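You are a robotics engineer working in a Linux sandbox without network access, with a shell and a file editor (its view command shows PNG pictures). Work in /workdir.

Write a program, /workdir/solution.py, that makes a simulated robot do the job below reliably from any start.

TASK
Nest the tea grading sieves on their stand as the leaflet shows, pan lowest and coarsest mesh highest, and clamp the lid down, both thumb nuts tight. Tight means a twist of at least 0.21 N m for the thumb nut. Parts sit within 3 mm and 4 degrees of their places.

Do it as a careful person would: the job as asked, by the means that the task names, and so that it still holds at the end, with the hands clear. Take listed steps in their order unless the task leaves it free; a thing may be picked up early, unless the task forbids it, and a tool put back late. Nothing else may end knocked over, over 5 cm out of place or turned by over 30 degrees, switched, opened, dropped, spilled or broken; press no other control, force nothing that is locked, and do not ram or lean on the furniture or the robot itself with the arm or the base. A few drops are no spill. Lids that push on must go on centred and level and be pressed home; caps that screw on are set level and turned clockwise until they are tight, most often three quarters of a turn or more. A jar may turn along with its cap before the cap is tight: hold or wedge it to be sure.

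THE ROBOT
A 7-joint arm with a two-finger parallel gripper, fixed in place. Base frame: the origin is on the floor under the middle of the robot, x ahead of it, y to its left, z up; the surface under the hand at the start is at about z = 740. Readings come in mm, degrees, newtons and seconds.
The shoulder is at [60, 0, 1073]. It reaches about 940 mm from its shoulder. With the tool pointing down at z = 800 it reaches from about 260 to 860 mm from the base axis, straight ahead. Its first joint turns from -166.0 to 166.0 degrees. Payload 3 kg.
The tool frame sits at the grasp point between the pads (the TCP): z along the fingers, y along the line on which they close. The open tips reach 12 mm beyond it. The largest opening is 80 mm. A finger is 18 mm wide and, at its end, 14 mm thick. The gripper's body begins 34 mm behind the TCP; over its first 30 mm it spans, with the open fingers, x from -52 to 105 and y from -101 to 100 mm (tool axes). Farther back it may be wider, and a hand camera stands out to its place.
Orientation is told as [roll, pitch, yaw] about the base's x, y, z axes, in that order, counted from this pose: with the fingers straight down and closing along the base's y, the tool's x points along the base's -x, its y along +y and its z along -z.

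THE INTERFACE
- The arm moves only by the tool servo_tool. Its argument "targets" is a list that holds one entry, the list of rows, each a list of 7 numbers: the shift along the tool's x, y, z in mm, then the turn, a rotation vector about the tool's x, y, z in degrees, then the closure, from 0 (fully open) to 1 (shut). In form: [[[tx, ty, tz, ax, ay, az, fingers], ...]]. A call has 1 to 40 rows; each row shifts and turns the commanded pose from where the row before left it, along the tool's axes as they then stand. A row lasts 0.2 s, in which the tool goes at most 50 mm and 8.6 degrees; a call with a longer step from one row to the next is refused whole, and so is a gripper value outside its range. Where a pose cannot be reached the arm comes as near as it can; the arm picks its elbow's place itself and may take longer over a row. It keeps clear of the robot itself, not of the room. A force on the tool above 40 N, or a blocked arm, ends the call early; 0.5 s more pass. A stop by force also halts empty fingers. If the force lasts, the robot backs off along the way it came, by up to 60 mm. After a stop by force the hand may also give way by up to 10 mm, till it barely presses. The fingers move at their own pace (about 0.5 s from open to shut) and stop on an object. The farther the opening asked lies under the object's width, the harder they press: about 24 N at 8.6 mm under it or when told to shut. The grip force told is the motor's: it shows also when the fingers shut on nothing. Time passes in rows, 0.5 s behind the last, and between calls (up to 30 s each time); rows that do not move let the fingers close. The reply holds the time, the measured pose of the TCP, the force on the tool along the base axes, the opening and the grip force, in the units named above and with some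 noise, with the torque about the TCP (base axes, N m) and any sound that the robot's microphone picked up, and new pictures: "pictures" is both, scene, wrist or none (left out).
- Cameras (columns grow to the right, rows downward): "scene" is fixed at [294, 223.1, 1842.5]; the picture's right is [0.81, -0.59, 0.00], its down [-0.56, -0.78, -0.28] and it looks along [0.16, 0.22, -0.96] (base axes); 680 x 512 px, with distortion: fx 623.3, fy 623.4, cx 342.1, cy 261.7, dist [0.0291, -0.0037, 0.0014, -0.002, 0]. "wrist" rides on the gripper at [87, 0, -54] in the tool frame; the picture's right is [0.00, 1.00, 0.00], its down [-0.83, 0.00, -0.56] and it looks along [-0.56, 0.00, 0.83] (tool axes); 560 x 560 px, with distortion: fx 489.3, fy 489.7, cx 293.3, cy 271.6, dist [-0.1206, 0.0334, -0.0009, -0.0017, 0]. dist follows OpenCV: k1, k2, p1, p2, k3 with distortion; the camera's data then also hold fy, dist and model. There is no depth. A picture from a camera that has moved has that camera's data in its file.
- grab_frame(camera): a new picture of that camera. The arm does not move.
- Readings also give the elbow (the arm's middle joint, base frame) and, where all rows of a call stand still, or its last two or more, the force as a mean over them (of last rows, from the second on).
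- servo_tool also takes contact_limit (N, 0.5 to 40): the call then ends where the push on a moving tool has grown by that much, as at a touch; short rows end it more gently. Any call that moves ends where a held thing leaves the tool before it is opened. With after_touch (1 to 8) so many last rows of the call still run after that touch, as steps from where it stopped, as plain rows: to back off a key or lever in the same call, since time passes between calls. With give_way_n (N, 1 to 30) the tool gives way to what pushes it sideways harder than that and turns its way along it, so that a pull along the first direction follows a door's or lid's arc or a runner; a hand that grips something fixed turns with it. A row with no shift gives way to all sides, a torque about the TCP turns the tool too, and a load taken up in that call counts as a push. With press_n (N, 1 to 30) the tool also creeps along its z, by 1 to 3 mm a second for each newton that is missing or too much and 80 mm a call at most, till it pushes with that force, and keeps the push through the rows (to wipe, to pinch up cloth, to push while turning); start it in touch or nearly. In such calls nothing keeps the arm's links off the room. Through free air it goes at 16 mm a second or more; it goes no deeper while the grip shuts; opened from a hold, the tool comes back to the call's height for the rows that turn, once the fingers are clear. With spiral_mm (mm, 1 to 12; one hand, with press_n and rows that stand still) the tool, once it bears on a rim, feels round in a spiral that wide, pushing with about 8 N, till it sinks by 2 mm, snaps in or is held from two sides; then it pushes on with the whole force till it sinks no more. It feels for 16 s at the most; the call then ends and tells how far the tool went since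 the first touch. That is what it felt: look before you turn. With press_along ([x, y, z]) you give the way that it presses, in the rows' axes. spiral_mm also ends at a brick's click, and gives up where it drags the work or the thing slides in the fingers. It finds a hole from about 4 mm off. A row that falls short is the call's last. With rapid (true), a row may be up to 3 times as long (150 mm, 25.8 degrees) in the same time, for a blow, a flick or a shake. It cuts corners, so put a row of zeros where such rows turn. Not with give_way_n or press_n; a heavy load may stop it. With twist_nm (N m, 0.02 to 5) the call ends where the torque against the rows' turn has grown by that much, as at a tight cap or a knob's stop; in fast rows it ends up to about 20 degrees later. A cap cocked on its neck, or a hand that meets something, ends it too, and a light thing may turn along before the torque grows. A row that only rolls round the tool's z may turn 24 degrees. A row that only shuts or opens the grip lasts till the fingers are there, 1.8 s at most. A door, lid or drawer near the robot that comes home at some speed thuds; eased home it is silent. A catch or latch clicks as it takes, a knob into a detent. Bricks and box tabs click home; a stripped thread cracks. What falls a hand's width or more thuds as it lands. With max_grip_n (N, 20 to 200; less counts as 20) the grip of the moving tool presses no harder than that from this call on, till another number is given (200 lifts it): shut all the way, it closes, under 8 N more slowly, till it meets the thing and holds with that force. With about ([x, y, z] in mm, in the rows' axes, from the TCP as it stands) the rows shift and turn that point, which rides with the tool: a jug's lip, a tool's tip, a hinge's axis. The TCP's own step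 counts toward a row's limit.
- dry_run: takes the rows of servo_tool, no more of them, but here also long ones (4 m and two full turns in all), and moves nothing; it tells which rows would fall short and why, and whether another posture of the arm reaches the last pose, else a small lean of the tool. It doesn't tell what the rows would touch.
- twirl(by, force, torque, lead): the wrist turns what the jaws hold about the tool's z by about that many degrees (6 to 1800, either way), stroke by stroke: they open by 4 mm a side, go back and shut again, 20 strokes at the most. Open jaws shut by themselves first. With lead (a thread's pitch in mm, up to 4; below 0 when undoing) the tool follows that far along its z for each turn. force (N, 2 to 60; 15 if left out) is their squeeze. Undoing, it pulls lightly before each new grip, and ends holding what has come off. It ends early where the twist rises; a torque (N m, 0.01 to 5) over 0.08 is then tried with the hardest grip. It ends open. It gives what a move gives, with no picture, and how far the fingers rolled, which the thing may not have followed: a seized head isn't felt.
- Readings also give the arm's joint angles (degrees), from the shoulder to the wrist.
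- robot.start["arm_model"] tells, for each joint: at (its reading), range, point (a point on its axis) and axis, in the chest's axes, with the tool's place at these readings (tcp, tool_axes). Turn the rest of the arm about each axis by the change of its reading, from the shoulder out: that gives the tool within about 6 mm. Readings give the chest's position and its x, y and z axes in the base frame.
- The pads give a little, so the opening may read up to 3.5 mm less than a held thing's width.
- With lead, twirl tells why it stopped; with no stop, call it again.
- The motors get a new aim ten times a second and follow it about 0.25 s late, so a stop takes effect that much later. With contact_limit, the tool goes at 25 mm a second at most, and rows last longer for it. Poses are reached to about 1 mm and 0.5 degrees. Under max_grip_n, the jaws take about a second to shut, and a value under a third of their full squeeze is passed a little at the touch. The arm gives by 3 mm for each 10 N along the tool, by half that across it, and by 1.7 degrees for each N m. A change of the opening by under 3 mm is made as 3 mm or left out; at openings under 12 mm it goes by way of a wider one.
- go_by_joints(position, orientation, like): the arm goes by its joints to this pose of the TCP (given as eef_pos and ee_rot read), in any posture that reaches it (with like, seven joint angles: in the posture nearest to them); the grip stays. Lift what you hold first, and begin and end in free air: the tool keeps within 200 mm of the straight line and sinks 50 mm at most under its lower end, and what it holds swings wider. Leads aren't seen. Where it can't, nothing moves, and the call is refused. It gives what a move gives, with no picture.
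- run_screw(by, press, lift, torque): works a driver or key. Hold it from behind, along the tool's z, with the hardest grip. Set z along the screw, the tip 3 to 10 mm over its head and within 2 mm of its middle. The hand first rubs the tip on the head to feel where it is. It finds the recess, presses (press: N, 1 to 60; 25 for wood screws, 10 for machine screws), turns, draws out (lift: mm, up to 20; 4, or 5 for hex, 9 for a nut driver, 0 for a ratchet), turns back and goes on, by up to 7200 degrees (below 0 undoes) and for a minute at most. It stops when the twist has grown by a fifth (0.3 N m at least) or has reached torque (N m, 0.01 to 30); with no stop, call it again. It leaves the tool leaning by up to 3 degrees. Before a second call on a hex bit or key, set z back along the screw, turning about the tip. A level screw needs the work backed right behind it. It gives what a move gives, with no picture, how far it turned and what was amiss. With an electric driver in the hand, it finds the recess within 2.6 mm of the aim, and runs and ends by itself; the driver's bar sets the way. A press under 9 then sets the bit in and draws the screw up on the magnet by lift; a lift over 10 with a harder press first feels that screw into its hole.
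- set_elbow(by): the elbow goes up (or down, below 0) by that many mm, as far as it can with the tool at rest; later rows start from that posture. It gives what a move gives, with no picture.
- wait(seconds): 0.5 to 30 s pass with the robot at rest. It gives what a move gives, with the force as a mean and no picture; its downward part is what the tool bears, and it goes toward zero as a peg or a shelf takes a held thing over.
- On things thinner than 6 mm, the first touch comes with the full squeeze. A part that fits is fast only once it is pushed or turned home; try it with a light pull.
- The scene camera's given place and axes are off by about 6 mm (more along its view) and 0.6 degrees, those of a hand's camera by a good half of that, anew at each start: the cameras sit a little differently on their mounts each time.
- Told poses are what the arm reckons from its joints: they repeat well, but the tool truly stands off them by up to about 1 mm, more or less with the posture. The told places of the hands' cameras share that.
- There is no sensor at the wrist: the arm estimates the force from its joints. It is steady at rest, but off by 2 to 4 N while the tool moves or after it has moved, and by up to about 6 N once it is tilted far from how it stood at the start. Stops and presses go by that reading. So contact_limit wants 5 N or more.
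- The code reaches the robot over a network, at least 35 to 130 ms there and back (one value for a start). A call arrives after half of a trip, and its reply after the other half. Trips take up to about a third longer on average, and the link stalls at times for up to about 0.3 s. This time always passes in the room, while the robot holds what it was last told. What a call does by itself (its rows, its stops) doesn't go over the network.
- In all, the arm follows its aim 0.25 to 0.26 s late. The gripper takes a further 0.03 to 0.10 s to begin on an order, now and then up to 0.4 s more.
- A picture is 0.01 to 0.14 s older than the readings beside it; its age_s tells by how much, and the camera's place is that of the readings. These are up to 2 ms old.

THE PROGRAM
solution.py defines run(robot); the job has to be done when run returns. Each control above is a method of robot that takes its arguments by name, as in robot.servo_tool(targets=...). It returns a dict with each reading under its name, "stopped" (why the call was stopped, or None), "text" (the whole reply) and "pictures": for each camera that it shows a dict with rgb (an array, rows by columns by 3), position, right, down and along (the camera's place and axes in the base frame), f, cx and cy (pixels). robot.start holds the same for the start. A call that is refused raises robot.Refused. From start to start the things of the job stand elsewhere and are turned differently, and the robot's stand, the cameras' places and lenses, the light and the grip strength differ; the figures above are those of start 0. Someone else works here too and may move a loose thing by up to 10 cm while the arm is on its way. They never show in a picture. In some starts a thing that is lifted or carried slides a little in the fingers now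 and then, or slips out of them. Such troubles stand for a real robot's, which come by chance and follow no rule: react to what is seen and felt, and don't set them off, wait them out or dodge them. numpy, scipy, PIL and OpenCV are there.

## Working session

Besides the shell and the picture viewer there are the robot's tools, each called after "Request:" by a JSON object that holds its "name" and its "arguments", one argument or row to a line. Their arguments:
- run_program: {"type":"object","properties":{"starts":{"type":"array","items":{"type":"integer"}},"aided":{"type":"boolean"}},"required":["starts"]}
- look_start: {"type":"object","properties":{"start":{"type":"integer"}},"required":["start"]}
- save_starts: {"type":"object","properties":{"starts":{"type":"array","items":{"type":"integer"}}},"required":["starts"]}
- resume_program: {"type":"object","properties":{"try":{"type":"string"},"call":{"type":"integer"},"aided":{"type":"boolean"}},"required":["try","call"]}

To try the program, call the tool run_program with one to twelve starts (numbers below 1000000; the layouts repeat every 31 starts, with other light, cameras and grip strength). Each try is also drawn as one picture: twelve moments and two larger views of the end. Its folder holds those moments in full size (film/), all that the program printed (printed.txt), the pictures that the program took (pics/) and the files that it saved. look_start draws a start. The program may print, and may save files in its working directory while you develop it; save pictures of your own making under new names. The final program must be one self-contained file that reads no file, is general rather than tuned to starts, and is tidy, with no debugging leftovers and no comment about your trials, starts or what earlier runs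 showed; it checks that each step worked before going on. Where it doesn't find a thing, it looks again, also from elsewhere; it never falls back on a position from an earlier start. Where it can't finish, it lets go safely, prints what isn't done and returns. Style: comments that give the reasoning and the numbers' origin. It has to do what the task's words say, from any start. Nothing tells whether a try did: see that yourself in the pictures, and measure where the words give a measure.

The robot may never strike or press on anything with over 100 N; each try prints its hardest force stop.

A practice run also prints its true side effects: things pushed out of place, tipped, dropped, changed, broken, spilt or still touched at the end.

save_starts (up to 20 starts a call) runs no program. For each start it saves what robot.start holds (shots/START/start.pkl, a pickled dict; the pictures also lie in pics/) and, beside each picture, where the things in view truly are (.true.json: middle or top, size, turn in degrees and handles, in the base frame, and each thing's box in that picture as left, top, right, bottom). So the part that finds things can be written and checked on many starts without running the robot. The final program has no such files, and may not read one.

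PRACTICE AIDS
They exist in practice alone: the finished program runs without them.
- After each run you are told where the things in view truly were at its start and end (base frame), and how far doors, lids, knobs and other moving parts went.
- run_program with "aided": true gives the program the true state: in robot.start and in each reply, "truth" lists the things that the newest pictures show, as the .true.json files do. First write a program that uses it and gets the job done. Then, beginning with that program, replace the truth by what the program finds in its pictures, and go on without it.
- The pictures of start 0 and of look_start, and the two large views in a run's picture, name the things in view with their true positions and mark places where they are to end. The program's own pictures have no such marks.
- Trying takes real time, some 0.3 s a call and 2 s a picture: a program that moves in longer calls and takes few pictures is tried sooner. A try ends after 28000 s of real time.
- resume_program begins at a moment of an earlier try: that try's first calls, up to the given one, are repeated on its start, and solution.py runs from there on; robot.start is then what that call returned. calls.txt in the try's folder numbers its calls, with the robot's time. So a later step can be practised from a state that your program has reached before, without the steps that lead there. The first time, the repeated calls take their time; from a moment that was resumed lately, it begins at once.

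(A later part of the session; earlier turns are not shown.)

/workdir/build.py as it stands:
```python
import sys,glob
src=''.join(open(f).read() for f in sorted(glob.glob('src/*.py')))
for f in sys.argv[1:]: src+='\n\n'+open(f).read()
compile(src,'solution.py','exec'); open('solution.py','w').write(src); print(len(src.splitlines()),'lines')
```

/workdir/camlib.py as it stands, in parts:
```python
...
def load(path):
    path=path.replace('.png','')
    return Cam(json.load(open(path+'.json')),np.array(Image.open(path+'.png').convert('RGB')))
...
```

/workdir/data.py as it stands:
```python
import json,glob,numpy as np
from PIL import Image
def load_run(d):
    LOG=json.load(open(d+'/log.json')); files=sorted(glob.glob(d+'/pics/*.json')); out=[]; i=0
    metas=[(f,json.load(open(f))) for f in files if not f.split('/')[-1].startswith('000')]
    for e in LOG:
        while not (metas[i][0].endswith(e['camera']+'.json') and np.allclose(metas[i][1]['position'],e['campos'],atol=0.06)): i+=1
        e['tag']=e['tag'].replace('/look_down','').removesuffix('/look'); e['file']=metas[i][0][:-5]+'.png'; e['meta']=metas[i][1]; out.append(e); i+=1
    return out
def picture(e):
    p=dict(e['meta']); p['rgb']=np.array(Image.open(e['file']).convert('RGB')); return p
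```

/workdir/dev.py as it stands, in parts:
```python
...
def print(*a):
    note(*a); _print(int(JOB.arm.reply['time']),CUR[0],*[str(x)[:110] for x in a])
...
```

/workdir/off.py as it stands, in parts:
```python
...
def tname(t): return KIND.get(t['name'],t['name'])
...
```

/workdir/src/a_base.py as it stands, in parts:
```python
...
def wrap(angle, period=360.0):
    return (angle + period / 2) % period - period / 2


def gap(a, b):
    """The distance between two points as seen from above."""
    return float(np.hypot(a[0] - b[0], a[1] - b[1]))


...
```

Request:
{"name": "run_program", "arguments": {
  "starts": [132,133,134,135,136,137,138,139,140,141,142,143],
  "aided": true
}}

```text
start 132: the program ran to its end; ended at 960 s after 431 calls; force stops 0; side effects: none; picture: runs/040_start132/film.png
truly, at the start (base frame, mm): sieve stand middle [576.0, 459.0, 849.0], turned -45.0 degrees; brass pan middle [711.0, 100.0, 756.0], turned 111.0 degrees; blue sieve middle [494.0, 648.0, 756.0], turned -48.0 degrees; green sieve middle [676.0, 277.0, 756.0], turned -46.0 degrees; yellow sieve middle [301.0, 687.0, 756.0], turned 161.0 degrees; orange sieve middle [774.0, 397.0, 756.0], turned -37.0 degrees; red sieve middle [381.0, 561.0, 756.0], turned -48.0 degrees; sieve lid middle [206.0, 496.0, 753.0], turned -150.0 degrees; clamp bar middle [486.0, 336.0, 758.0], turned -57.0 degrees; thumb nut middle [528.0, 193.0, 748.0], turned -14.0 degrees; thumb nut middle [838.0, 199.0, 748.0], turned -76.0 degrees; bar rest middle [486.0, 336.0, 746.0], turned -57.0 degrees
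truly, at the end (base frame, mm): sieve stand middle [576.0, 458.0, 849.0], turned -45.0 degrees; brass pan middle [576.0, 459.0, 772.0], turned 152.0 degrees; blue sieve middle [576.0, 459.0, 796.0], turned -62.0 degrees; green sieve middle [576.0, 459.0, 820.0], turned -30.0 degrees; yellow sieve middle [575.0, 459.0, 844.0], turned 131.0 degrees; orange sieve middle [575.0, 458.0, 868.0], turned -25.0 degrees; red sieve middle [576.0, 459.0, 892.0], turned -62.0 degrees; sieve lid middle [575.0, 459.0, 913.0], turned -71.0 degrees; clamp bar middle [575.0, 458.0, 933.0], turned -45.0 degrees; thumb nut middle [632.0, 402.0, 946.0], turned -12.0 degrees; thumb nut middle [519.0, 515.0, 946.0], turned -60.0 degrees; bar rest middle [493.0, 330.0, 746.0], turned -59.0 degrees; leaflet middle [807.0, 654.0, 873.0], turned -53.0 degrees
276 red sieve Trouble: the red sieve has moved
345 lid Trouble: TEST DROP 27/33 at [-107.    0.  185.]
491 nut Trouble: the nut has to be laid down for a better grip
960 nut The sieves are nested, the lid is clamped and both nuts are tight.

start 133: the program ran to its end; ended at 1001 s after 461 calls; force stops 0; side effects: none; picture: runs/040_start133/film.png
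truly, at the start (base frame, mm): sieve stand middle [659.0, 113.0, 849.0], turned -90.0 degrees; brass pan middle [701.0, -235.0, 756.0], turned -90.0 degrees; blue sieve middle [698.0, 290.0, 756.0], turned -90.0 degrees; green sieve middle [497.0, -97.0, 756.0], turned -64.0 degrees; yellow sieve middle [788.0, 448.0, 756.0], turned -136.0 degrees; orange sieve middle [699.0, -81.0, 756.0], turned -85.0 degrees; red sieve middle [572.0, 315.0, 756.0], turned -94.0 degrees; sieve lid middle [436.0, 393.0, 753.0], turned 176.0 degrees; clamp bar middle [528.0, 103.0, 758.0], turned -101.0 degrees; thumb nut middle [575.0, -258.0, 748.0], turned 31.0 degrees; thumb nut middle [769.0, -352.0, 748.0], turned -101.0 degrees; bar rest middle [528.0, 103.0, 746.0], turned -101.0 degrees; leaflet middle [870.0, -37.0, 873.0], turned -90.0 degrees
truly, at the end (base frame, mm): sieve stand middle [659.0, 113.0, 849.0], turned -90.0 degrees; brass pan middle [660.0, 114.0, 772.0], turned -56.0 degrees; blue sieve middle [660.0, 114.0, 796.0], turned 0.0 degrees; green sieve middle [659.0, 115.0, 820.0], turned -45.0 degrees; yellow sieve middle [660.0, 115.0, 844.0], turned 165.0 degrees; orange sieve middle [659.0, 114.0, 868.0], turned -69.0 degrees; red sieve middle [659.0, 115.0, 892.0], turned -111.0 degrees; sieve lid middle [659.0, 114.0, 913.0], turned 141.0 degrees; clamp bar middle [659.0, 114.0, 933.0], turned -90.0 degrees; thumb nut middle [658.0, 33.0, 946.0], turned 53.0 degrees; thumb nut middle [659.0, 193.0, 946.0], turned -60.0 degrees; bar rest middle [544.0, 119.0, 746.0], turned -125.0 degrees; leaflet middle [870.0, -37.0, 873.0], turned -90.0 degrees
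118 blue sieve Trouble: TEST DROP 17/27 at [-126.   47.   44.]
227 yellow sieve Trouble: TEST DROP 13/34 at [-109.  226.   45.]
293 orange sieve Trouble: the orange sieve has moved
442 bar Trouble: TEST DROP 5/27 at [-225.   55.   44.]
551 nut Trouble: stopped in row 7: the held thing left the tool; the commanded pose is now the measured one
1001 nut The sieves are nested, the lid is clamped and both nuts are tight.

start 134: the program ran to its end; ended at 862 s after 419 calls; force stops 0; side effects: none; picture: runs/040_start134/film.png
truly, at the start (base frame, mm): sieve stand middle [560.0, 492.0, 849.0], turned -44.0 degrees; brass pan middle [638.0, 18.0, 756.0], turned -144.0 degrees; blue sieve middle [325.0, 327.0, 756.0], turned 40.0 degrees; green sieve middle [511.0, 201.0, 756.0], turned 42.0 degrees; yellow sieve middle [427.0, 642.0, 756.0], turned -110.0 degrees; orange sieve middle [720.0, 404.0, 756.0], turned -47.0 degrees; red sieve middle [328.0, 524.0, 756.0], turned -31.0 degrees; sieve lid middle [179.0, 593.0, 753.0], turned 143.0 degrees; clamp bar middle [457.0, 385.0, 758.0], turned -31.0 degrees; thumb nut middle [605.0, 319.0, 748.0], turned -145.0 degrees; thumb nut middle [777.0, 162.0, 748.0], turned 142.0 degrees; bar rest middle [457.0, 385.0, 746.0], turned -31.0 degrees
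truly, at the end (base frame, mm): sieve stand middle [560.0, 492.0, 849.0], turned -44.0 degrees; brass pan middle [560.0, 493.0, 772.0], turned -103.0 degrees; blue sieve middle [560.0, 493.0, 796.0], turned 35.0 degrees; green sieve middle [560.0, 493.0, 820.0], turned 63.0 degrees; yellow sieve middle [560.0, 493.0, 844.0], turned -122.0 degrees; orange sieve middle [560.0, 494.0, 868.0], turned -35.0 degrees; red sieve middle [560.0, 493.0, 892.0], turned -49.0 degrees; sieve lid middle [560.0, 494.0, 913.0], turned 109.0 degrees; clamp bar middle [558.0, 492.0, 933.0], turned -44.0 degrees; thumb nut middle [572.0, 390.0, 764.0], turned -138.0 degrees; thumb nut middle [777.0, 162.0, 748.0], turned 142.0 degrees; bar rest middle [456.0, 385.0, 746.0], turned -30.0 degrees; leaflet middle [708.0, 652.0, 873.0], turned -45.0 degrees
135 blue sieve Trouble: TEST DROP 15/17 at [-22.   0.  63.]
427 bar spiral
458 nut Trouble: TEST DROP 17/21 at [-65. -80. 235.]
498 nut Trouble: the nut has moved
526 nut Trouble: the nut has moved
553 nut Trouble: the nut has moved
581 nut Trouble: the nut has moved
609 nut Trouble: the nut has moved
637 nut Trouble: the nut has moved
664 nut Trouble: the nut has moved
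692 nut Trouble: the nut has moved
720 nut Trouble: the nut has moved
748 nut Trouble: the nut has moved
776 nut Trouble: the nut has moved
803 nut Trouble: the nut has moved
831 nut Trouble: the nut has moved
858 nut Trouble: the nut has moved
862 nut Not done: put the right nut on, put the left nut on, tighten the right nut, tighten the left nut, check that t

start 135: the program ran to its end; ended at 699 s after 417 calls; force stops 0; side effects: none; picture: runs/040_start135/film.png
truly, at the start (base frame, mm): sieve stand middle [621.0, -140.0, 849.0], turned -80.0 degrees; brass pan middle [704.0, -510.0, 756.0], turned -98.0 degrees; blue sieve middle [639.0, 75.0, 756.0], turned 179.0 degrees; green sieve middle [364.0, -440.0, 756.0], turned 113.0 degrees; yellow sieve middle [835.0, 161.0, 756.0], turned -144.0 degrees; orange sieve middle [600.0, -347.0, 756.0], turned -78.0 degrees; red sieve middle [436.0, 38.0, 756.0], turned -3.0 degrees; sieve lid middle [514.0, 230.0, 753.0], turned -124.0 degrees; clamp bar middle [482.0, -171.0, 758.0], turned -87.0 degrees; thumb nut middle [386.0, -111.0, 748.0], turned 80.0 degrees; thumb nut middle [568.0, -490.0, 748.0], turned 49.0 degrees; bar rest middle [482.0, -171.0, 746.0], turned -87.0 degrees
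truly, at the end (base frame, mm): sieve stand middle [621.0, -140.0, 849.0], turned -80.0 degrees; brass pan middle [622.0, -140.0, 772.0], turned -57.0 degrees; blue sieve middle [622.0, -140.0, 796.0], turned 174.0 degrees; green sieve middle [623.0, -140.0, 820.0], turned 158.0 degrees; yellow sieve middle [623.0, -139.0, 844.0], turned -121.0 degrees; orange sieve middle [623.0, -140.0, 868.0], turned -57.0 degrees; red sieve middle [622.0, -140.0, 892.0], turned -58.0 degrees; sieve lid middle [623.0, -140.0, 913.0], turned -165.0 degrees; clamp bar middle [622.0, -140.0, 933.0], turned -80.0 degrees; thumb nut middle [635.0, -219.0, 954.0], turned 82.0 degrees; thumb nut middle [543.0, -192.0, 755.0], turned -160.0 degrees; bar rest middle [483.0, -172.0, 746.0], turned -87.0 degrees; leaflet middle [874.0, -176.0, 873.0], turned -76.0 degrees
151 green sieve Trouble: TEST DROP 2/26 at [-296. -236.   45.]
224 yellow sieve Trouble: TEST DROP 20/40 at [-102.  184.   45.]
501 nut Trouble: TEST DROP 15/39 at [-153.  -44.   44.]
532 nut Trouble: there is no room to grip the nut
545 nut Trouble: there is no room to grip the nut
558 nut Trouble: there is no room to grip the nut
571 nut Trouble: there is no room to grip the nut
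584 nut Trouble: there is no room to grip the nut
596 nut Trouble: there is no room to grip the nut
609 nut Trouble: there is no room to grip the nut
622 nut Trouble: there is no room to grip the nut
635 nut Trouble: there is no room to grip the nut
648 nut Trouble: there is no room to grip the nut
661 nut Trouble: there is no room to grip the nut
673 nut Trouble: there is no room to grip the nut
686 nut Trouble: there is no room to grip the nut
699 nut Trouble: there is no room to grip the nut
699 nut Not done: put the left nut on, tighten the right nut, tighten the left nut, check that the lid is centred

start 136: the program ran to its end; ended at 683 s after 369 calls; force stops 0; side effects: none; picture: runs/040_start136/film.png
truly, at the start (base frame, mm): sieve stand middle [678.0, 361.0, 849.0], turned 150.0 degrees; brass pan middle [946.0, 82.0, 756.0], turned 80.0 degrees; blue sieve middle [507.0, 494.0, 756.0], turned -82.0 degrees; green sieve middle [744.0, 95.0, 756.0], turned -132.0 degrees; yellow sieve middle [525.0, 711.0, 756.0], turned -144.0 degrees; orange sieve middle [842.0, 201.0, 756.0], turned -69.0 degrees; red sieve middle [345.0, 213.0, 756.0], turned 171.0 degrees; sieve lid middle [276.0, 521.0, 753.0], turned 119.0 degrees; clamp bar middle [618.0, 212.0, 758.0], turned -38.0 degrees; thumb nut middle [525.0, 93.0, 748.0], turned 15.0 degrees; thumb nut middle [662.0, 18.0, 748.0], turned -37.0 degrees; bar rest middle [618.0, 212.0, 746.0], turned -38.0 degrees
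truly, at the end (base frame, mm): sieve stand middle [678.0, 361.0, 849.0], turned 150.0 degrees; brass pan middle [678.0, 362.0, 772.0], turned 116.0 degrees; blue sieve middle [678.0, 361.0, 796.0], turned -85.0 degrees; green sieve middle [678.0, 361.0, 820.0], turned -96.0 degrees; yellow sieve middle [679.0, 362.0, 844.0], turned -159.0 degrees; orange sieve middle [679.0, 361.0, 868.0], turned -49.0 degrees; red sieve middle [679.0, 361.0, 892.0], turned 160.0 degrees; sieve lid middle [679.0, 361.0, 913.0], turned 85.0 degrees; clamp bar middle [656.0, 322.0, 916.0], turned 151.0 degrees; thumb nut middle [525.0, 93.0, 748.0], turned 15.0 degrees; thumb nut middle [662.0, 18.0, 748.0], turned -37.0 degrees; bar rest middle [618.0, 212.0, 746.0], turned -38.0 degrees; leaflet middle [817.0, 516.0, 873.0], turned -45.0 degrees
354 bar Trouble: TEST DROP 25/28 at [-43.   0. 236.]
415 bar Trouble: the bar has moved
435 bar Trouble: the bar has moved
456 bar Trouble: the bar has moved
477 bar Trouble: the bar has moved
497 bar Trouble: the bar has moved
517 bar Trouble: the bar has moved
537 bar Trouble: the bar has moved
558 bar Trouble: the bar has moved
578 bar Trouble: the bar has moved
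599 bar Trouble: the bar has moved
619 bar Trouble: the bar has moved
639 bar Trouble: the bar has moved
660 bar Trouble: the bar has moved
680 bar Trouble: the bar has moved
683 bar Not done: put the bar on, put the right nut on, put the left nut on, tighten the right nut, tighten the left n

start 137: the program ran to its end; ended at 1014 s after 445 calls; force stops 0; side effects: none; picture: runs/040_start137/film.png
truly, at the start (base frame, mm): sieve stand middle [654.0, -103.0, 849.0], turned -102.0 degrees; brass pan middle [728.0, -460.0, 756.0], turned -78.0 degrees; blue sieve middle [690.0, 122.0, 756.0], turned 9.0 degrees; green sieve middle [560.0, -332.0, 756.0], turned -78.0 degrees; yellow sieve middle [832.0, 263.0, 756.0], turned -177.0 degrees; orange sieve middle [717.0, -311.0, 756.0], turned -86.0 degrees; red sieve middle [549.0, 139.0, 756.0], turned -103.0 degrees; sieve lid middle [399.0, 161.0, 753.0], turned 17.0 degrees; clamp bar middle [494.0, -116.0, 758.0], turned -108.0 degrees; thumb nut middle [384.0, -193.0, 748.0], turned -19.0 degrees; thumb nut middle [599.0, -583.0, 748.0], turned -20.0 degrees; bar rest middle [494.0, -116.0, 746.0], turned -108.0 degrees; leaflet middle [903.0, -151.0, 873.0], turned -85.0 degrees
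truly, at the end (base frame, mm): sieve stand middle [654.0, -103.0, 849.0], turned -103.0 degrees; brass pan middle [654.0, -103.0, 772.0], turned -52.0 degrees; blue sieve middle [655.0, -103.0, 796.0], turned -13.0 degrees; green sieve middle [655.0, -103.0, 820.0], turned -57.0 degrees; yellow sieve middle [655.0, -103.0, 844.0], turned 155.0 degrees; orange sieve middle [655.0, -103.0, 868.0], turned -168.0 degrees; red sieve middle [654.0, -103.0, 892.0], turned -132.0 degrees; sieve lid middle [654.0, -103.0, 913.0], turned -29.0 degrees; clamp bar middle [653.0, -103.0, 933.0], turned 77.0 degrees; thumb nut middle [636.0, -181.0, 946.0], turned -15.0 degrees; thumb nut middle [671.0, -25.0, 946.0], turned 3.0 degrees; bar rest middle [421.0, -109.0, 746.0], turned -57.0 degrees; leaflet middle [903.0, -151.0, 873.0], turned -85.0 degrees
315 lid Trouble: TEST DROP 29/29 at [ -0.   0. 184.]
383 bar Trouble: TEST DROP 33/35 at [-22.   0. 234.]
489 nut Trouble: the nut has to be laid down for a better grip
516 nut Trouble: the nut has moved
1013 nut The sieves are nested, the lid is clamped and both nuts are tight.

start 138: the program ran to its end; ended at 1030 s after 467 calls; force stops 0; side effects: none; picture: runs/040_start138/film.png
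truly, at the start (base frame, mm): sieve stand middle [683.0, 105.0, 849.0], turned -82.0 degrees; brass pan middle [736.0, -344.0, 756.0], turned 92.0 degrees; blue sieve middle [617.0, 307.0, 756.0], turned -90.0 degrees; green sieve middle [561.0, -89.0, 756.0], turned -82.0 degrees; yellow sieve middle [716.0, 454.0, 756.0], turned 87.0 degrees; orange sieve middle [693.0, -106.0, 756.0], turned -89.0 degrees; red sieve middle [407.0, 199.0, 756.0], turned 70.0 degrees; sieve lid middle [382.0, 384.0, 753.0], turned 16.0 degrees; clamp bar middle [555.0, 104.0, 758.0], turned -83.0 degrees; thumb nut middle [413.0, 93.0, 748.0], turned 89.0 degrees; thumb nut middle [646.0, -233.0, 748.0], turned 160.0 degrees
truly, at the end (base frame, mm): sieve stand middle [682.0, 104.0, 849.0], turned -82.0 degrees; brass pan middle [682.0, 105.0, 772.0], turned 132.0 degrees; blue sieve middle [682.0, 105.0, 796.0], turned -106.0 degrees; green sieve middle [682.0, 105.0, 820.0], turned -64.0 degrees; yellow sieve middle [682.0, 104.0, 844.0], turned 66.0 degrees; orange sieve middle [682.0, 105.0, 868.0], turned -41.0 degrees; red sieve middle [682.0, 105.0, 892.0], turned 48.0 degrees; sieve lid middle [682.0, 105.0, 913.0], turned -26.0 degrees; clamp bar middle [681.0, 106.0, 933.0], turned -82.0 degrees; thumb nut middle [693.0, 25.0, 946.0], turned 63.0 degrees; thumb nut middle [671.0, 184.0, 946.0], turned -173.0 degrees; bar rest middle [554.0, 111.0, 746.0], turned -82.0 degrees; leaflet middle [918.0, -31.0, 873.0], turned -92.0 degrees
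244 orange sieve Trouble: TEST DROP 17/27 at [-130.    0.   81.]
389 bar Trouble: TEST DROP 4/27 at [-228.  -92.   44.]
459 nut Trouble: TEST DROP 3/25 at [-234.   -1.   44.]
536 nut Trouble: TEST DROP 5/41 at [-117. -264.   45.]
1029 nut The sieves are nested, the lid is clamped and both nuts are tight.

start 139: the program ran to its end; ended at 1025 s after 451 calls; force stops 0; side effects: none; picture: runs/040_start139/film.png
truly, at the start (base frame, mm): sieve stand middle [621.0, 156.0, 849.0], turned -91.0 degrees; brass pan middle [639.0, -228.0, 756.0], turned -112.0 degrees; blue sieve middle [648.0, 342.0, 756.0], turned -85.0 degrees; green sieve middle [347.0, 89.0, 756.0], turned 38.0 degrees; yellow sieve middle [693.0, 485.0, 756.0], turned 106.0 degrees; orange sieve middle [548.0, -88.0, 756.0], turned -90.0 degrees; red sieve middle [287.0, 250.0, 756.0], turned -10.0 degrees; sieve lid middle [473.0, 506.0, 753.0], turned -78.0 degrees; clamp bar middle [490.0, 212.0, 758.0], turned -101.0 degrees; thumb nut middle [415.0, -22.0, 748.0], turned -94.0 degrees; thumb nut middle [473.0, -229.0, 748.0], turned 111.0 degrees; bar rest middle [490.0, 212.0, 746.0], turned -101.0 degrees
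truly, at the end (base frame, mm): sieve stand middle [620.0, 155.0, 849.0], turned -92.0 degrees; brass pan middle [621.0, 156.0, 772.0], turned -74.0 degrees; blue sieve middle [622.0, 155.0, 796.0], turned -96.0 degrees; green sieve middle [621.0, 156.0, 820.0], turned 121.0 degrees; yellow sieve middle [621.0, 156.0, 844.0], turned 78.0 degrees; orange sieve middle [621.0, 155.0, 868.0], turned -72.0 degrees; red sieve middle [621.0, 155.0, 892.0], turned -132.0 degrees; sieve lid middle [620.0, 156.0, 913.0], turned -112.0 degrees; clamp bar middle [620.0, 156.0, 933.0], turned -92.0 degrees; thumb nut middle [618.0, 75.0, 946.0], turned -99.0 degrees; thumb nut middle [622.0, 235.0, 946.0], turned 152.0 degrees; bar rest middle [490.0, 212.0, 746.0], turned -101.0 degrees; leaflet middle [877.0, 74.0, 873.0], turned -84.0 degrees
195 yellow sieve Trouble: stopped in row 4: the held thing left the tool; the commanded pose is now the measured one
353 lid Trouble: TEST DROP 9/35 at [-220.  200.   45.]
428 bar Trouble: TEST DROP 4/31 at [-228.  151.   46.]
1024 nut The sieves are nested, the lid is clamped and both nuts are tight.

start 140: the program ran to its end; ended at 965 s after 438 calls; force stops 0; side effects: none; picture: runs/040_start140/film.png
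truly, at the start (base frame, mm): sieve stand middle [662.0, 383.0, 849.0], turned -47.0 degrees; brass pan middle [938.0, 147.0, 756.0], turned 76.0 degrees; blue sieve middle [513.0, 519.0, 756.0], turned -38.0 degrees; green sieve middle [770.0, 197.0, 756.0], turned -50.0 degrees; yellow sieve middle [502.0, 746.0, 756.0], turned -163.0 degrees; orange sieve middle [740.0, -59.0, 756.0], turned -62.0 degrees; red sieve middle [400.0, 317.0, 756.0], turned -99.0 degrees; sieve lid middle [324.0, 542.0, 753.0], turned 173.0 degrees; clamp bar middle [585.0, 303.0, 758.0], turned -45.0 degrees; thumb nut middle [795.0, 42.0, 748.0], turned 28.0 degrees; thumb nut middle [652.0, 131.0, 748.0], turned -162.0 degrees; bar rest middle [585.0, 303.0, 746.0], turned -45.0 degrees
truly, at the end (base frame, mm): sieve stand middle [662.0, 383.0, 849.0], turned -47.0 degrees; brass pan middle [662.0, 384.0, 772.0], turned 77.0 degrees; blue sieve middle [661.0, 385.0, 796.0], turned -55.0 degrees; green sieve middle [661.0, 384.0, 820.0], turned -19.0 degrees; yellow sieve middle [661.0, 384.0, 844.0], turned 170.0 degrees; orange sieve middle [662.0, 384.0, 868.0], turned -25.0 degrees; red sieve middle [663.0, 384.0, 892.0], turned -112.0 degrees; sieve lid middle [662.0, 383.0, 913.0], turned 141.0 degrees; clamp bar middle [661.0, 384.0, 933.0], turned -48.0 degrees; thumb nut middle [608.0, 442.0, 946.0], turned 52.0 degrees; thumb nut middle [716.0, 324.0, 946.0], turned -142.0 degrees; bar rest middle [584.0, 302.0, 746.0], turned -46.0 degrees; leaflet middle [850.0, 618.0, 873.0], turned -36.0 degrees
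85 pan Trouble: TEST DROP 19/29 at [-112.  -38.   44.]
193 green sieve Trouble: TEST DROP 7/22 at [ -89. -107.   45.]
452 nut Trouble: TEST DROP 16/25 at [-130.  -80.  192.]
535 nut Trouble: stopped in row 4: the held thing left the tool; the commanded pose is now the measured one
964 nut The sieves are nested, the lid is clamped and both nuts are tight.

start 141: the program ran to its end; ended at 1081 s after 480 calls; force stops 0; side effects: none; picture: runs/040_start141/film.png
truly, at the start (base frame, mm): sieve stand middle [530.0, 460.0, 849.0], turned -45.0 degrees; brass pan middle [697.0, 43.0, 756.0], turned -125.0 degrees; blue sieve middle [415.0, 648.0, 756.0], turned 32.0 degrees; green sieve middle [587.0, 229.0, 756.0], turned -130.0 degrees; yellow sieve middle [298.0, 796.0, 756.0], turned 92.0 degrees; orange sieve middle [725.0, 350.0, 756.0], turned -12.0 degrees; red sieve middle [206.0, 484.0, 756.0], turned 143.0 degrees; sieve lid middle [152.0, 685.0, 753.0], turned -94.0 degrees; clamp bar middle [427.0, 332.0, 758.0], turned -61.0 degrees; thumb nut middle [687.0, 473.0, 748.0], turned -168.0 degrees; thumb nut middle [583.0, 103.0, 748.0], turned 47.0 degrees; bar rest middle [427.0, 332.0, 746.0], turned -61.0 degrees
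truly, at the end (base frame, mm): sieve stand middle [530.0, 459.0, 849.0], turned -45.0 degrees; brass pan middle [531.0, 459.0, 772.0], turned -82.0 degrees; blue sieve middle [532.0, 459.0, 796.0], turned 17.0 degrees; green sieve middle [531.0, 460.0, 820.0], turned -110.0 degrees; yellow sieve middle [531.0, 460.0, 844.0], turned 56.0 degrees; orange sieve middle [531.0, 460.0, 868.0], turned -37.0 degrees; red sieve middle [531.0, 460.0, 892.0], turned 112.0 degrees; sieve lid middle [532.0, 459.0, 913.0], turned -106.0 degrees; clamp bar middle [531.0, 459.0, 933.0], turned -44.0 degrees; thumb nut middle [587.0, 403.0, 946.0], turned -165.0 degrees; thumb nut middle [473.0, 515.0, 946.0], turned 73.0 degrees; bar rest middle [433.0, 326.0, 746.0], turned -56.0 degrees; leaflet middle [784.0, 585.0, 873.0], turned -41.0 degrees
85 pan Trouble: the pan has moved
237 yellow sieve Trouble: TEST DROP 29/32 at [-43.   0. 111.]
408 lid Trouble: TEST DROP 27/37 at [-170.   -1.  165.]
473 bar Trouble: TEST DROP 11/27 at [-170.   -0.   87.]
563 nut Trouble: the nut has to be laid down for a better grip
1080 nut The sieves are nested, the lid is clamped and both nuts are tight.

start 142: the program ran to its end; ended at 956 s after 395 calls; force stops 0; side effects: none; picture: runs/040_start142/film.png
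truly, at the start (base frame, mm): sieve stand middle [608.0, 383.0, 849.0], turned -47.0 degrees; brass pan middle [894.0, 199.0, 756.0], turned -115.0 degrees; blue sieve middle [467.0, 506.0, 756.0], turned 125.0 degrees; green sieve middle [674.0, 144.0, 756.0], turned -138.0 degrees; yellow sieve middle [456.0, 716.0, 756.0], turned -39.0 degrees; orange sieve middle [778.0, 289.0, 756.0], turned -45.0 degrees; red sieve middle [335.0, 264.0, 756.0], turned 8.0 degrees; sieve lid middle [246.0, 567.0, 753.0], turned -150.0 degrees; clamp bar middle [448.0, 312.0, 758.0], turned -39.0 degrees; thumb nut middle [440.0, 109.0, 748.0], turned -42.0 degrees; thumb nut middle [776.0, 85.0, 748.0], turned -132.0 degrees; bar rest middle [448.0, 312.0, 746.0], turned -39.0 degrees
truly, at the end (base frame, mm): sieve stand middle [607.0, 383.0, 849.0], turned -47.0 degrees; brass pan middle [608.0, 384.0, 772.0], turned -94.0 degrees; blue sieve middle [607.0, 384.0, 796.0], turned 108.0 degrees; green sieve middle [608.0, 384.0, 820.0], turned -114.0 degrees; yellow sieve middle [608.0, 384.0, 844.0], turned -66.0 degrees; orange sieve middle [608.0, 384.0, 868.0], turned -32.0 degrees; red sieve middle [607.0, 384.0, 892.0], turned 1.0 degrees; sieve lid middle [607.0, 384.0, 913.0], turned 172.0 degrees; clamp bar middle [608.0, 384.0, 933.0], turned -47.0 degrees; thumb nut middle [662.0, 324.0, 946.0], turned -40.0 degrees; thumb nut middle [553.0, 442.0, 946.0], turned -116.0 degrees; bar rest middle [448.0, 312.0, 746.0], turned -39.0 degrees; leaflet middle [747.0, 599.0, 873.0], turned -47.0 degrees
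75 pan Trouble: the pan has moved
430 nut Trouble: TEST DROP 28/29 at [ -0. -80. 236.]
956 nut The sieves are nested, the lid is clamped and both nuts are tight.

start 143: the program ran to its end; ended at 1003 s after 470 calls; force stops 0; side effects: none; picture: runs/040_start143/film.png
truly, at the start (base frame, mm): sieve stand middle [602.0, 144.0, 849.0], turned -86.0 degrees; brass pan middle [749.0, -212.0, 756.0], turned -95.0 degrees; blue sieve middle [635.0, 386.0, 756.0], turned -176.0 degrees; green sieve middle [337.0, 47.0, 756.0], turned 85.0 degrees; yellow sieve middle [646.0, 564.0, 756.0], turned 128.0 degrees; orange sieve middle [563.0, -87.0, 756.0], turned -65.0 degrees; red sieve middle [417.0, 329.0, 756.0], turned 95.0 degrees; sieve lid middle [439.0, 558.0, 753.0], turned 54.0 degrees; clamp bar middle [446.0, 107.0, 758.0], turned -102.0 degrees; thumb nut middle [348.0, -100.0, 748.0], turned 75.0 degrees; thumb nut middle [651.0, -267.0, 748.0], turned 26.0 degrees; bar rest middle [446.0, 107.0, 746.0], turned -102.0 degrees
truly, at the end (base frame, mm): sieve stand middle [601.0, 144.0, 849.0], turned -86.0 degrees; brass pan middle [602.0, 145.0, 772.0], turned -64.0 degrees; blue sieve middle [602.0, 144.0, 796.0], turned 158.0 degrees; green sieve middle [603.0, 144.0, 820.0], turned -61.0 degrees; yellow sieve middle [603.0, 144.0, 844.0], turned 92.0 degrees; orange sieve middle [602.0, 143.0, 868.0], turned -36.0 degrees; red sieve middle [602.0, 144.0, 892.0], turned 64.0 degrees; sieve lid middle [602.0, 145.0, 913.0], turned 12.0 degrees; clamp bar middle [602.0, 144.0, 933.0], turned -86.0 degrees; thumb nut middle [607.0, 64.0, 946.0], turned 88.0 degrees; thumb nut middle [596.0, 224.0, 946.0], turned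 80.0 degrees; bar rest middle [446.0, 107.0, 746.0], turned -102.0 degrees; leaflet middle [889.0, 122.0, 873.0], turned -84.0 degrees
80 pan Trouble: stopped in row 4: the held thing left the tool; the commanded pose is now the measured one
332 lid Trouble: TEST DROP 38/39 at [ -0.  -1. 184.]
360 bar Trouble: stopped in row 4: the held thing left the tool; the commanded pose is now the measured one
396 bar Trouble: TEST DROP 21/31 at [-170.    0.  213.]
424 bar Trouble: the bar has to be laid down for a better grip
538 nut Trouble: stopped in row 19: the held thing left the tool; the commanded pose is now the measured one
1003 nut The sieves are nested, the lid is clamped and both nuts are tight.
```

```bash
cd /workdir && python build.py && for s in 134 135 136; do echo == $s; awk '/TEST DROP/{n=NR} {l[NR]=$0} END{c=0; for(i=n;i<=NR&&c<16;i++) if(l[i]!~/  pic/){print l[i];c++}}' runs/040_start$s/detail.txt | cut -c1-230; done
```

```text
1795 lines
== 134
  458.2 Trouble: TEST DROP 17/21 at [-65. -80. 235.]
  460.4 released at [616.7 435.9 989.7]
  463.7   follow True 0.60 [559.  492.1 740. ] 46.1
  467.0   locate nut False 0.00 [616.2 435.7 952. ] tilt 0.0 in stand [ -0.9 -80.3 212. ] ERR [ 44.2  45.7 196.5] truetilt 0
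  467.0   observe ['nut [777.1 162.2 740. ] 0 ERR [0.1 0.2 0.5] truetilt 0']
  472.5   locate nut False 0.13 [616.2 435.7 952. ] tilt 0.0 in stand [ -0.9 -80.3 212. ] ERR [ 44.2  45.7 196.5] truetilt 0
  472.5   observe ['nut [566.2 391.4 740. ] 0 ERR [ -5.8   1.4 -15.5] truetilt 0']
  476.9   locate nut False 0.00 [616.2 435.7 952. ] tilt 0.0 in stand [ -0.9 -80.3 212. ] ERR [ 44.2  45.7 196.5] truetilt 0
  476.9   observe ['nut [574.1 390.6 740. ] 0 ERR [  2.1   0.6 -15.5] truetilt 0']
  480.4   observe ['nut [576.5 382.9 740. ] 0 ERR [  4.5  -7.1 -15.5] truetilt 0', 'nut [776.8 161.8 740. ] 0 ERR [-0.2 -0.2  0.5] truetilt 0']
  480.4 found nut [576.5 382.9 740. ]
  498.8   locate nut False 0.31 [576.5 382.9 740. ] tilt 0.0 in stand [-66.5 -88.3   0. ] ERR [  4.5  -7.1 -15.5] truetilt 0
  498.8 Trouble: the nut has moved
  504.2   follow True 0.59 [559.  492.1 740. ] 46.1
  507.5   observe ['nut [576.4 383.3 740. ] 0 ERR [  4.4  -6.7 -15.5] truetilt 0', 'nut [776.7 161.8 740. ] 0 ERR [-0.3 -0.2  0.5] truetilt 0']
  507.5 found nut [576.4 383.3 740. ]
== 135
  501.9 Trouble: TEST DROP 15/39 at [-153.  -44.   44.]
  504.2 released at [ 461.5 -150.4  799.4]
  509.6   follow True 0.71 [ 622.9 -140.2  740. ] 10.0
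  512.9   observe ['nut [ 547.6 -198.9  756. ] 90 ERR [1.6 1.  1. ] truetilt 90']
  519.3   observe []
  523.4   observe ['nut [ 547.3 -199.6  756. ] 90 ERR [1.6 0.4 1. ] truetilt 90']
  527.4   observe []
  532.9   observe ['nut [ 547.9 -199.8  756. ] 90 ERR [2.2 0.2 1. ] truetilt 90']
  532.9 found nut [ 547.9 -199.8  756. ]
  532.9 Trouble: there is no room to grip the nut
  536.9   follow True 0.70 [ 622.9 -140.2  740. ] 10.0
  540.1   observe []
  545.7   observe ['nut [ 548.  -200.3  756. ] 90 ERR [ 2.2 -0.2  1. ] truetilt 90']
  545.7 found nut [ 548.  -200.3  756. ]
  545.7 Trouble: there is no room to grip the nut
  549.7   follow True 0.72 [ 622.9 -140.2  740. ] 10.0
== 136
  354.7 Trouble: TEST DROP 25/28 at [-43.   0. 236.]
  356.8 released at [703.6 346.3 988.8]
  361.7   follow True 0.66 [678.7 361.9 740. ] 60.0
  364.8   locate bar False 0.00 [677.9 362.1 923. ] tilt 0.0 in stand [ -0.2   0.8 183. ] ERR [21.9 40.1 12. ] truetilt 0
  364.8   observe ['bar [608.9 224.2 753.3] 57 ERR [ -49.1 -101.5 -160. ] truetilt 0', 'bar [750.3 157.2 753. ] 0 ERR [  94.3 -164.8 -158. ] truetilt 0', 'nut [525.4  93.2 740. ] 0 ERR [0.4 0.2 0.5] truetilt 0']
  368.5   observe ['nut [525.3  93.  740. ] 0 ERR [ 0.3 -0.   0.5] truetilt 0', 'nut [662.3  19.4 740. ] 0 ERR [0.3 1.4 0.5] truetilt 0']
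  374.8   observe ['nut [525.3  93.5 740. ] 0 ERR [0.3 0.5 0.5] truetilt 0']
  379.0   observe ['nut [525.1  93.7 740. ] 0 ERR [0.1 0.7 0.5] truetilt 0', 'nut [662.4  19.8 740. ] 0 ERR [0.4 1.8 0.5] truetilt 0']
  382.5   stock ['nut [525.  94.]', 'nut [662.  20.]', 'rest [619. 213.]']
  387.4   stock ['nut [525.  94.]', 'nut [662.  20.]', 'rest [619. 213.]']
  391.6   stock ['nut [525.  94.]', 'nut [662.  20.]', 'rest [619. 213.]', 'bar [832. 279.]']
  396.0   observe ['bar [667.1 203.  753. ] 0 ERR [  11.1 -119.  -158. ] truetilt 0', 'nut [662.7  19.5 740. ] 0 ERR [0.7 1.5 0.5] truetilt 0']
  399.2   observe ['bar [751.1 244.8 753. ] 0 ERR [  95.1  -77.2 -158. ] truetilt 0', 'nut [525.  93. 740.] 0 ERR [ 0.  -0.   0.5] truetilt 0', 'nut [662.4  19.2 740. ] 0 ERR [0.4 1.2 0.5] truetilt 0']
  401.9   observe ['bar [686.  212.4 753. ] 0 ERR [  30.  -109.6 -158. ] truetilt 0', 'nut [662.8  20.3 740. ] 0 ERR [0.8 2.3 0.5] truetilt 0']
  404.5   observe ['bar [742.6 231.  740. ] 0 ERR [  86.6  -91.  -171. ] truetilt 0', 'nut [524.8  93.1 740. ] 0 ERR [-0.2  0.1  0.5] truetilt 0', 'nut [662.   19.3 740. ] 0 ERR [0.  1.3 0.5] truetilt 0']
  404.5 found bar [742.6 231.  740. ]
```

```bash
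cd /workdir && cat > t_last.py <<'EOF'
from off import *
ims=[]
for d in sys.argv[1:]:
    d=glob.glob(f'runs/{d}*')[0]; L=load_run(d)
    k=[i for i,e in enumerate(L) if 'confirm' in e['tag'] and e['camera']=='wrist'][-1]
    e=L[k]; print(d,k,[(t['name'],t['centre'],t['tilt'],t['foot_top_z']) for t in e['truth'] if tname(t)==e['part']])
    ims.append(picture(e)['rgb'][...,::-1])
cv2.imwrite('v/last.png',np.hstack(ims))
EOF
python t_last.py 040_start134 040_start135 040_start136
```

```text
runs/040_start134 111 [('thumb nut', [572.0, 390.0, 764.0], 0, [756.0, 773.0]), ('thumb nut', [777.0, 162.0, 748.0], 0, [740.0, 757.0])]
runs/040_start135 125 [('thumb nut', [635.0, -219.0, 954.0], 0, [945.0, 962.0]), ('thumb nut', [543.0, -192.0, 755.0], 90, [734.0, 776.0])]
runs/040_start136 107 [('clamp bar', [656.0, 322.0, 916.0], 0, [911.0, 921.0])]
```

View /workdir/v/last.png

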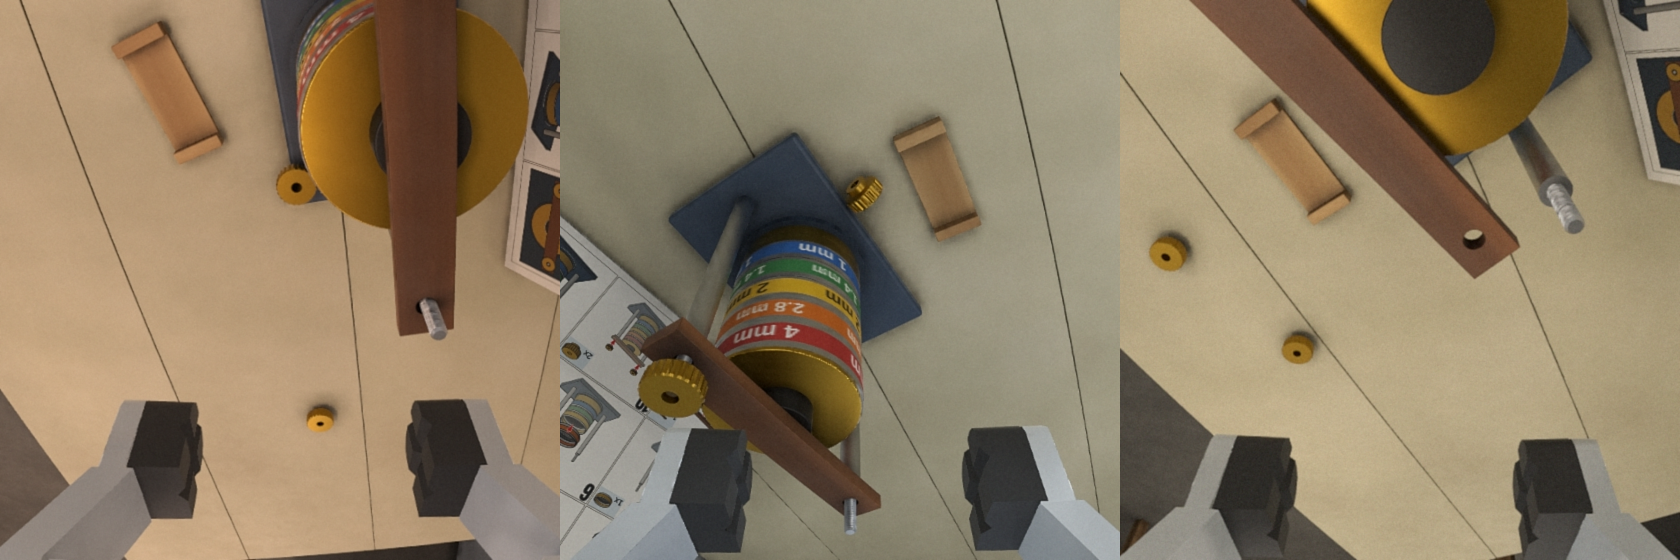

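```bash
cd /workdir && cat > t_rest.py <<'EOF'
from off import *
for d in sorted(glob.glob('runs/'+sys.argv[1]+'*')):
    L=json.load(open(d+'/log.json')); last=None
    for i,e in enumerate(L):
        t=[t for t in e['truth'] if t['name']=='bar rest']
        if t:
            t=t[0]
            if last and (gap(t['centre'],last[1]['centre'])>3 or abs(wrap(t['yaw']-last[1]['yaw']))>3):
                print(d[5:],'between %.0f and %.0f s'%(last[0]['time'],e['time']),last[0]['part'],last[0]['tag'][-25:],'->',e['part'],e['tag'][-25:],last[1]['centre'][:2],last[1]['yaw'],t['centre'][:2],t['yaw'])
            last=e,t
EOF
python t_rest.py 040; python t_rest.py 031; python t_rest.py 025; grep -v '  pic' runs/040_start137/detail.txt | awk '$1>380 && $1<440' | cut -c1-200
```

```text
040_start132 between 336 and 351 s lid ble/g/pick/g/in_hand/look -> lid look_at/look [486.0, 336.0] -57.0 [493.0, 330.0] -59.0
040_start133 between 112 and 127 s blue sieve ble/g/pick/g/in_hand/look -> blue sieve look_at/look [528.0, 103.0] -101.0 [544.0, 119.0] -125.0
040_start137 between 374 and 390 s bar ble/g/pick/g/in_hand/look -> bar look_at/look [494.0, -116.0] -108.0 [421.0, -109.0] -57.0
040_start138 between 238 and 253 s orange sieve ble/g/pick/g/in_hand/look -> orange sieve look_at/look [555.0, 104.0] -83.0 [554.0, 111.0] -82.0
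040_start141 between 375 and 415 s red sieve stack/assemble/look -> lid look_at/look [427.0, 332.0] -61.0 [433.0, 325.0] -56.0
  383.9 Trouble: TEST DROP 33/35 at [-22.   0. 234.]
  386.0 released at [ 642.4 -144.2  988.2]
  390.2   follow True 0.72 [ 653.1 -103.3  740. ] -12.4
  393.4   locate bar False 0.00 [ 652.6 -103.2  924.1] tilt 0.0 in stand [ -0.5  -0.1 184.1] ERR [115.6  46.8 184.1] truetilt 180
  393.4   observe ['bar [ 536.6 -150.4  740. ] 0 ERR [-0.4 -0.4 -0. ] truetilt 180', 'nut [ 383.5 -192.7  740. ] 0 ERR [-0.5  0.3  0.5] truetilt 0']
  395.6   observe ['bar [ 536.5 -150.4  740. ] 0 ERR [-0.5 -0.4 -0. ] truetilt 180', 'nut [ 383.2 -193.2  740. ] 0 ERR [-0.8 -0.2  0.5] truetilt 0']
  395.6 found bar [ 536.5 -150.4  740. ]
  405.1   locate bar True 0.94 [ 536.7 -150.1  740. ] tilt 0.0 in stand [-103.6  -70.9    0. ] ERR [-0.3 -0.1  0. ] truetilt 180
  407.1   locate bar True 0.92 [ 536.7 -150.2  740. ] tilt 0.0 in stand [-103.5  -70.9   -0. ] ERR [-0.3 -0.2 -0. ] truetilt 180
  411.0   feel -24.0 False z 753.7
  413.6   in_hand bar 0.84 change [ 0.  -0.5  0.2] 0.7deg w 27.3 ERR [-0.8  0.3  0.1] truetilt 180
  413.6 picked bar room 6 lean 0 roll -93
  421.1   in_hand bar 0.68 change [-0.5  0.3 -0.2] 0.2deg w 27.3 ERR [-0.1  0.5  0.1] truetilt 180
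  427.0   feel -51.0 True z 941.6
  428.2 released at [ 642.2 -150.2  941.6]
  430.0   locate bar True 0.80 [ 652.  -102.9  927.4] tilt 0.3 in stand [ -1.1   0.1 187.4] ERR [-0.9  0.  -0.6] truetilt 180
  435.5   observe ['nut [ 383.6 -192.9  740. ] 0 ERR [-0.4  0.1  0.5] truetilt 0']
  435.5 found nut [ 383.6 -192.9  740. ]
```

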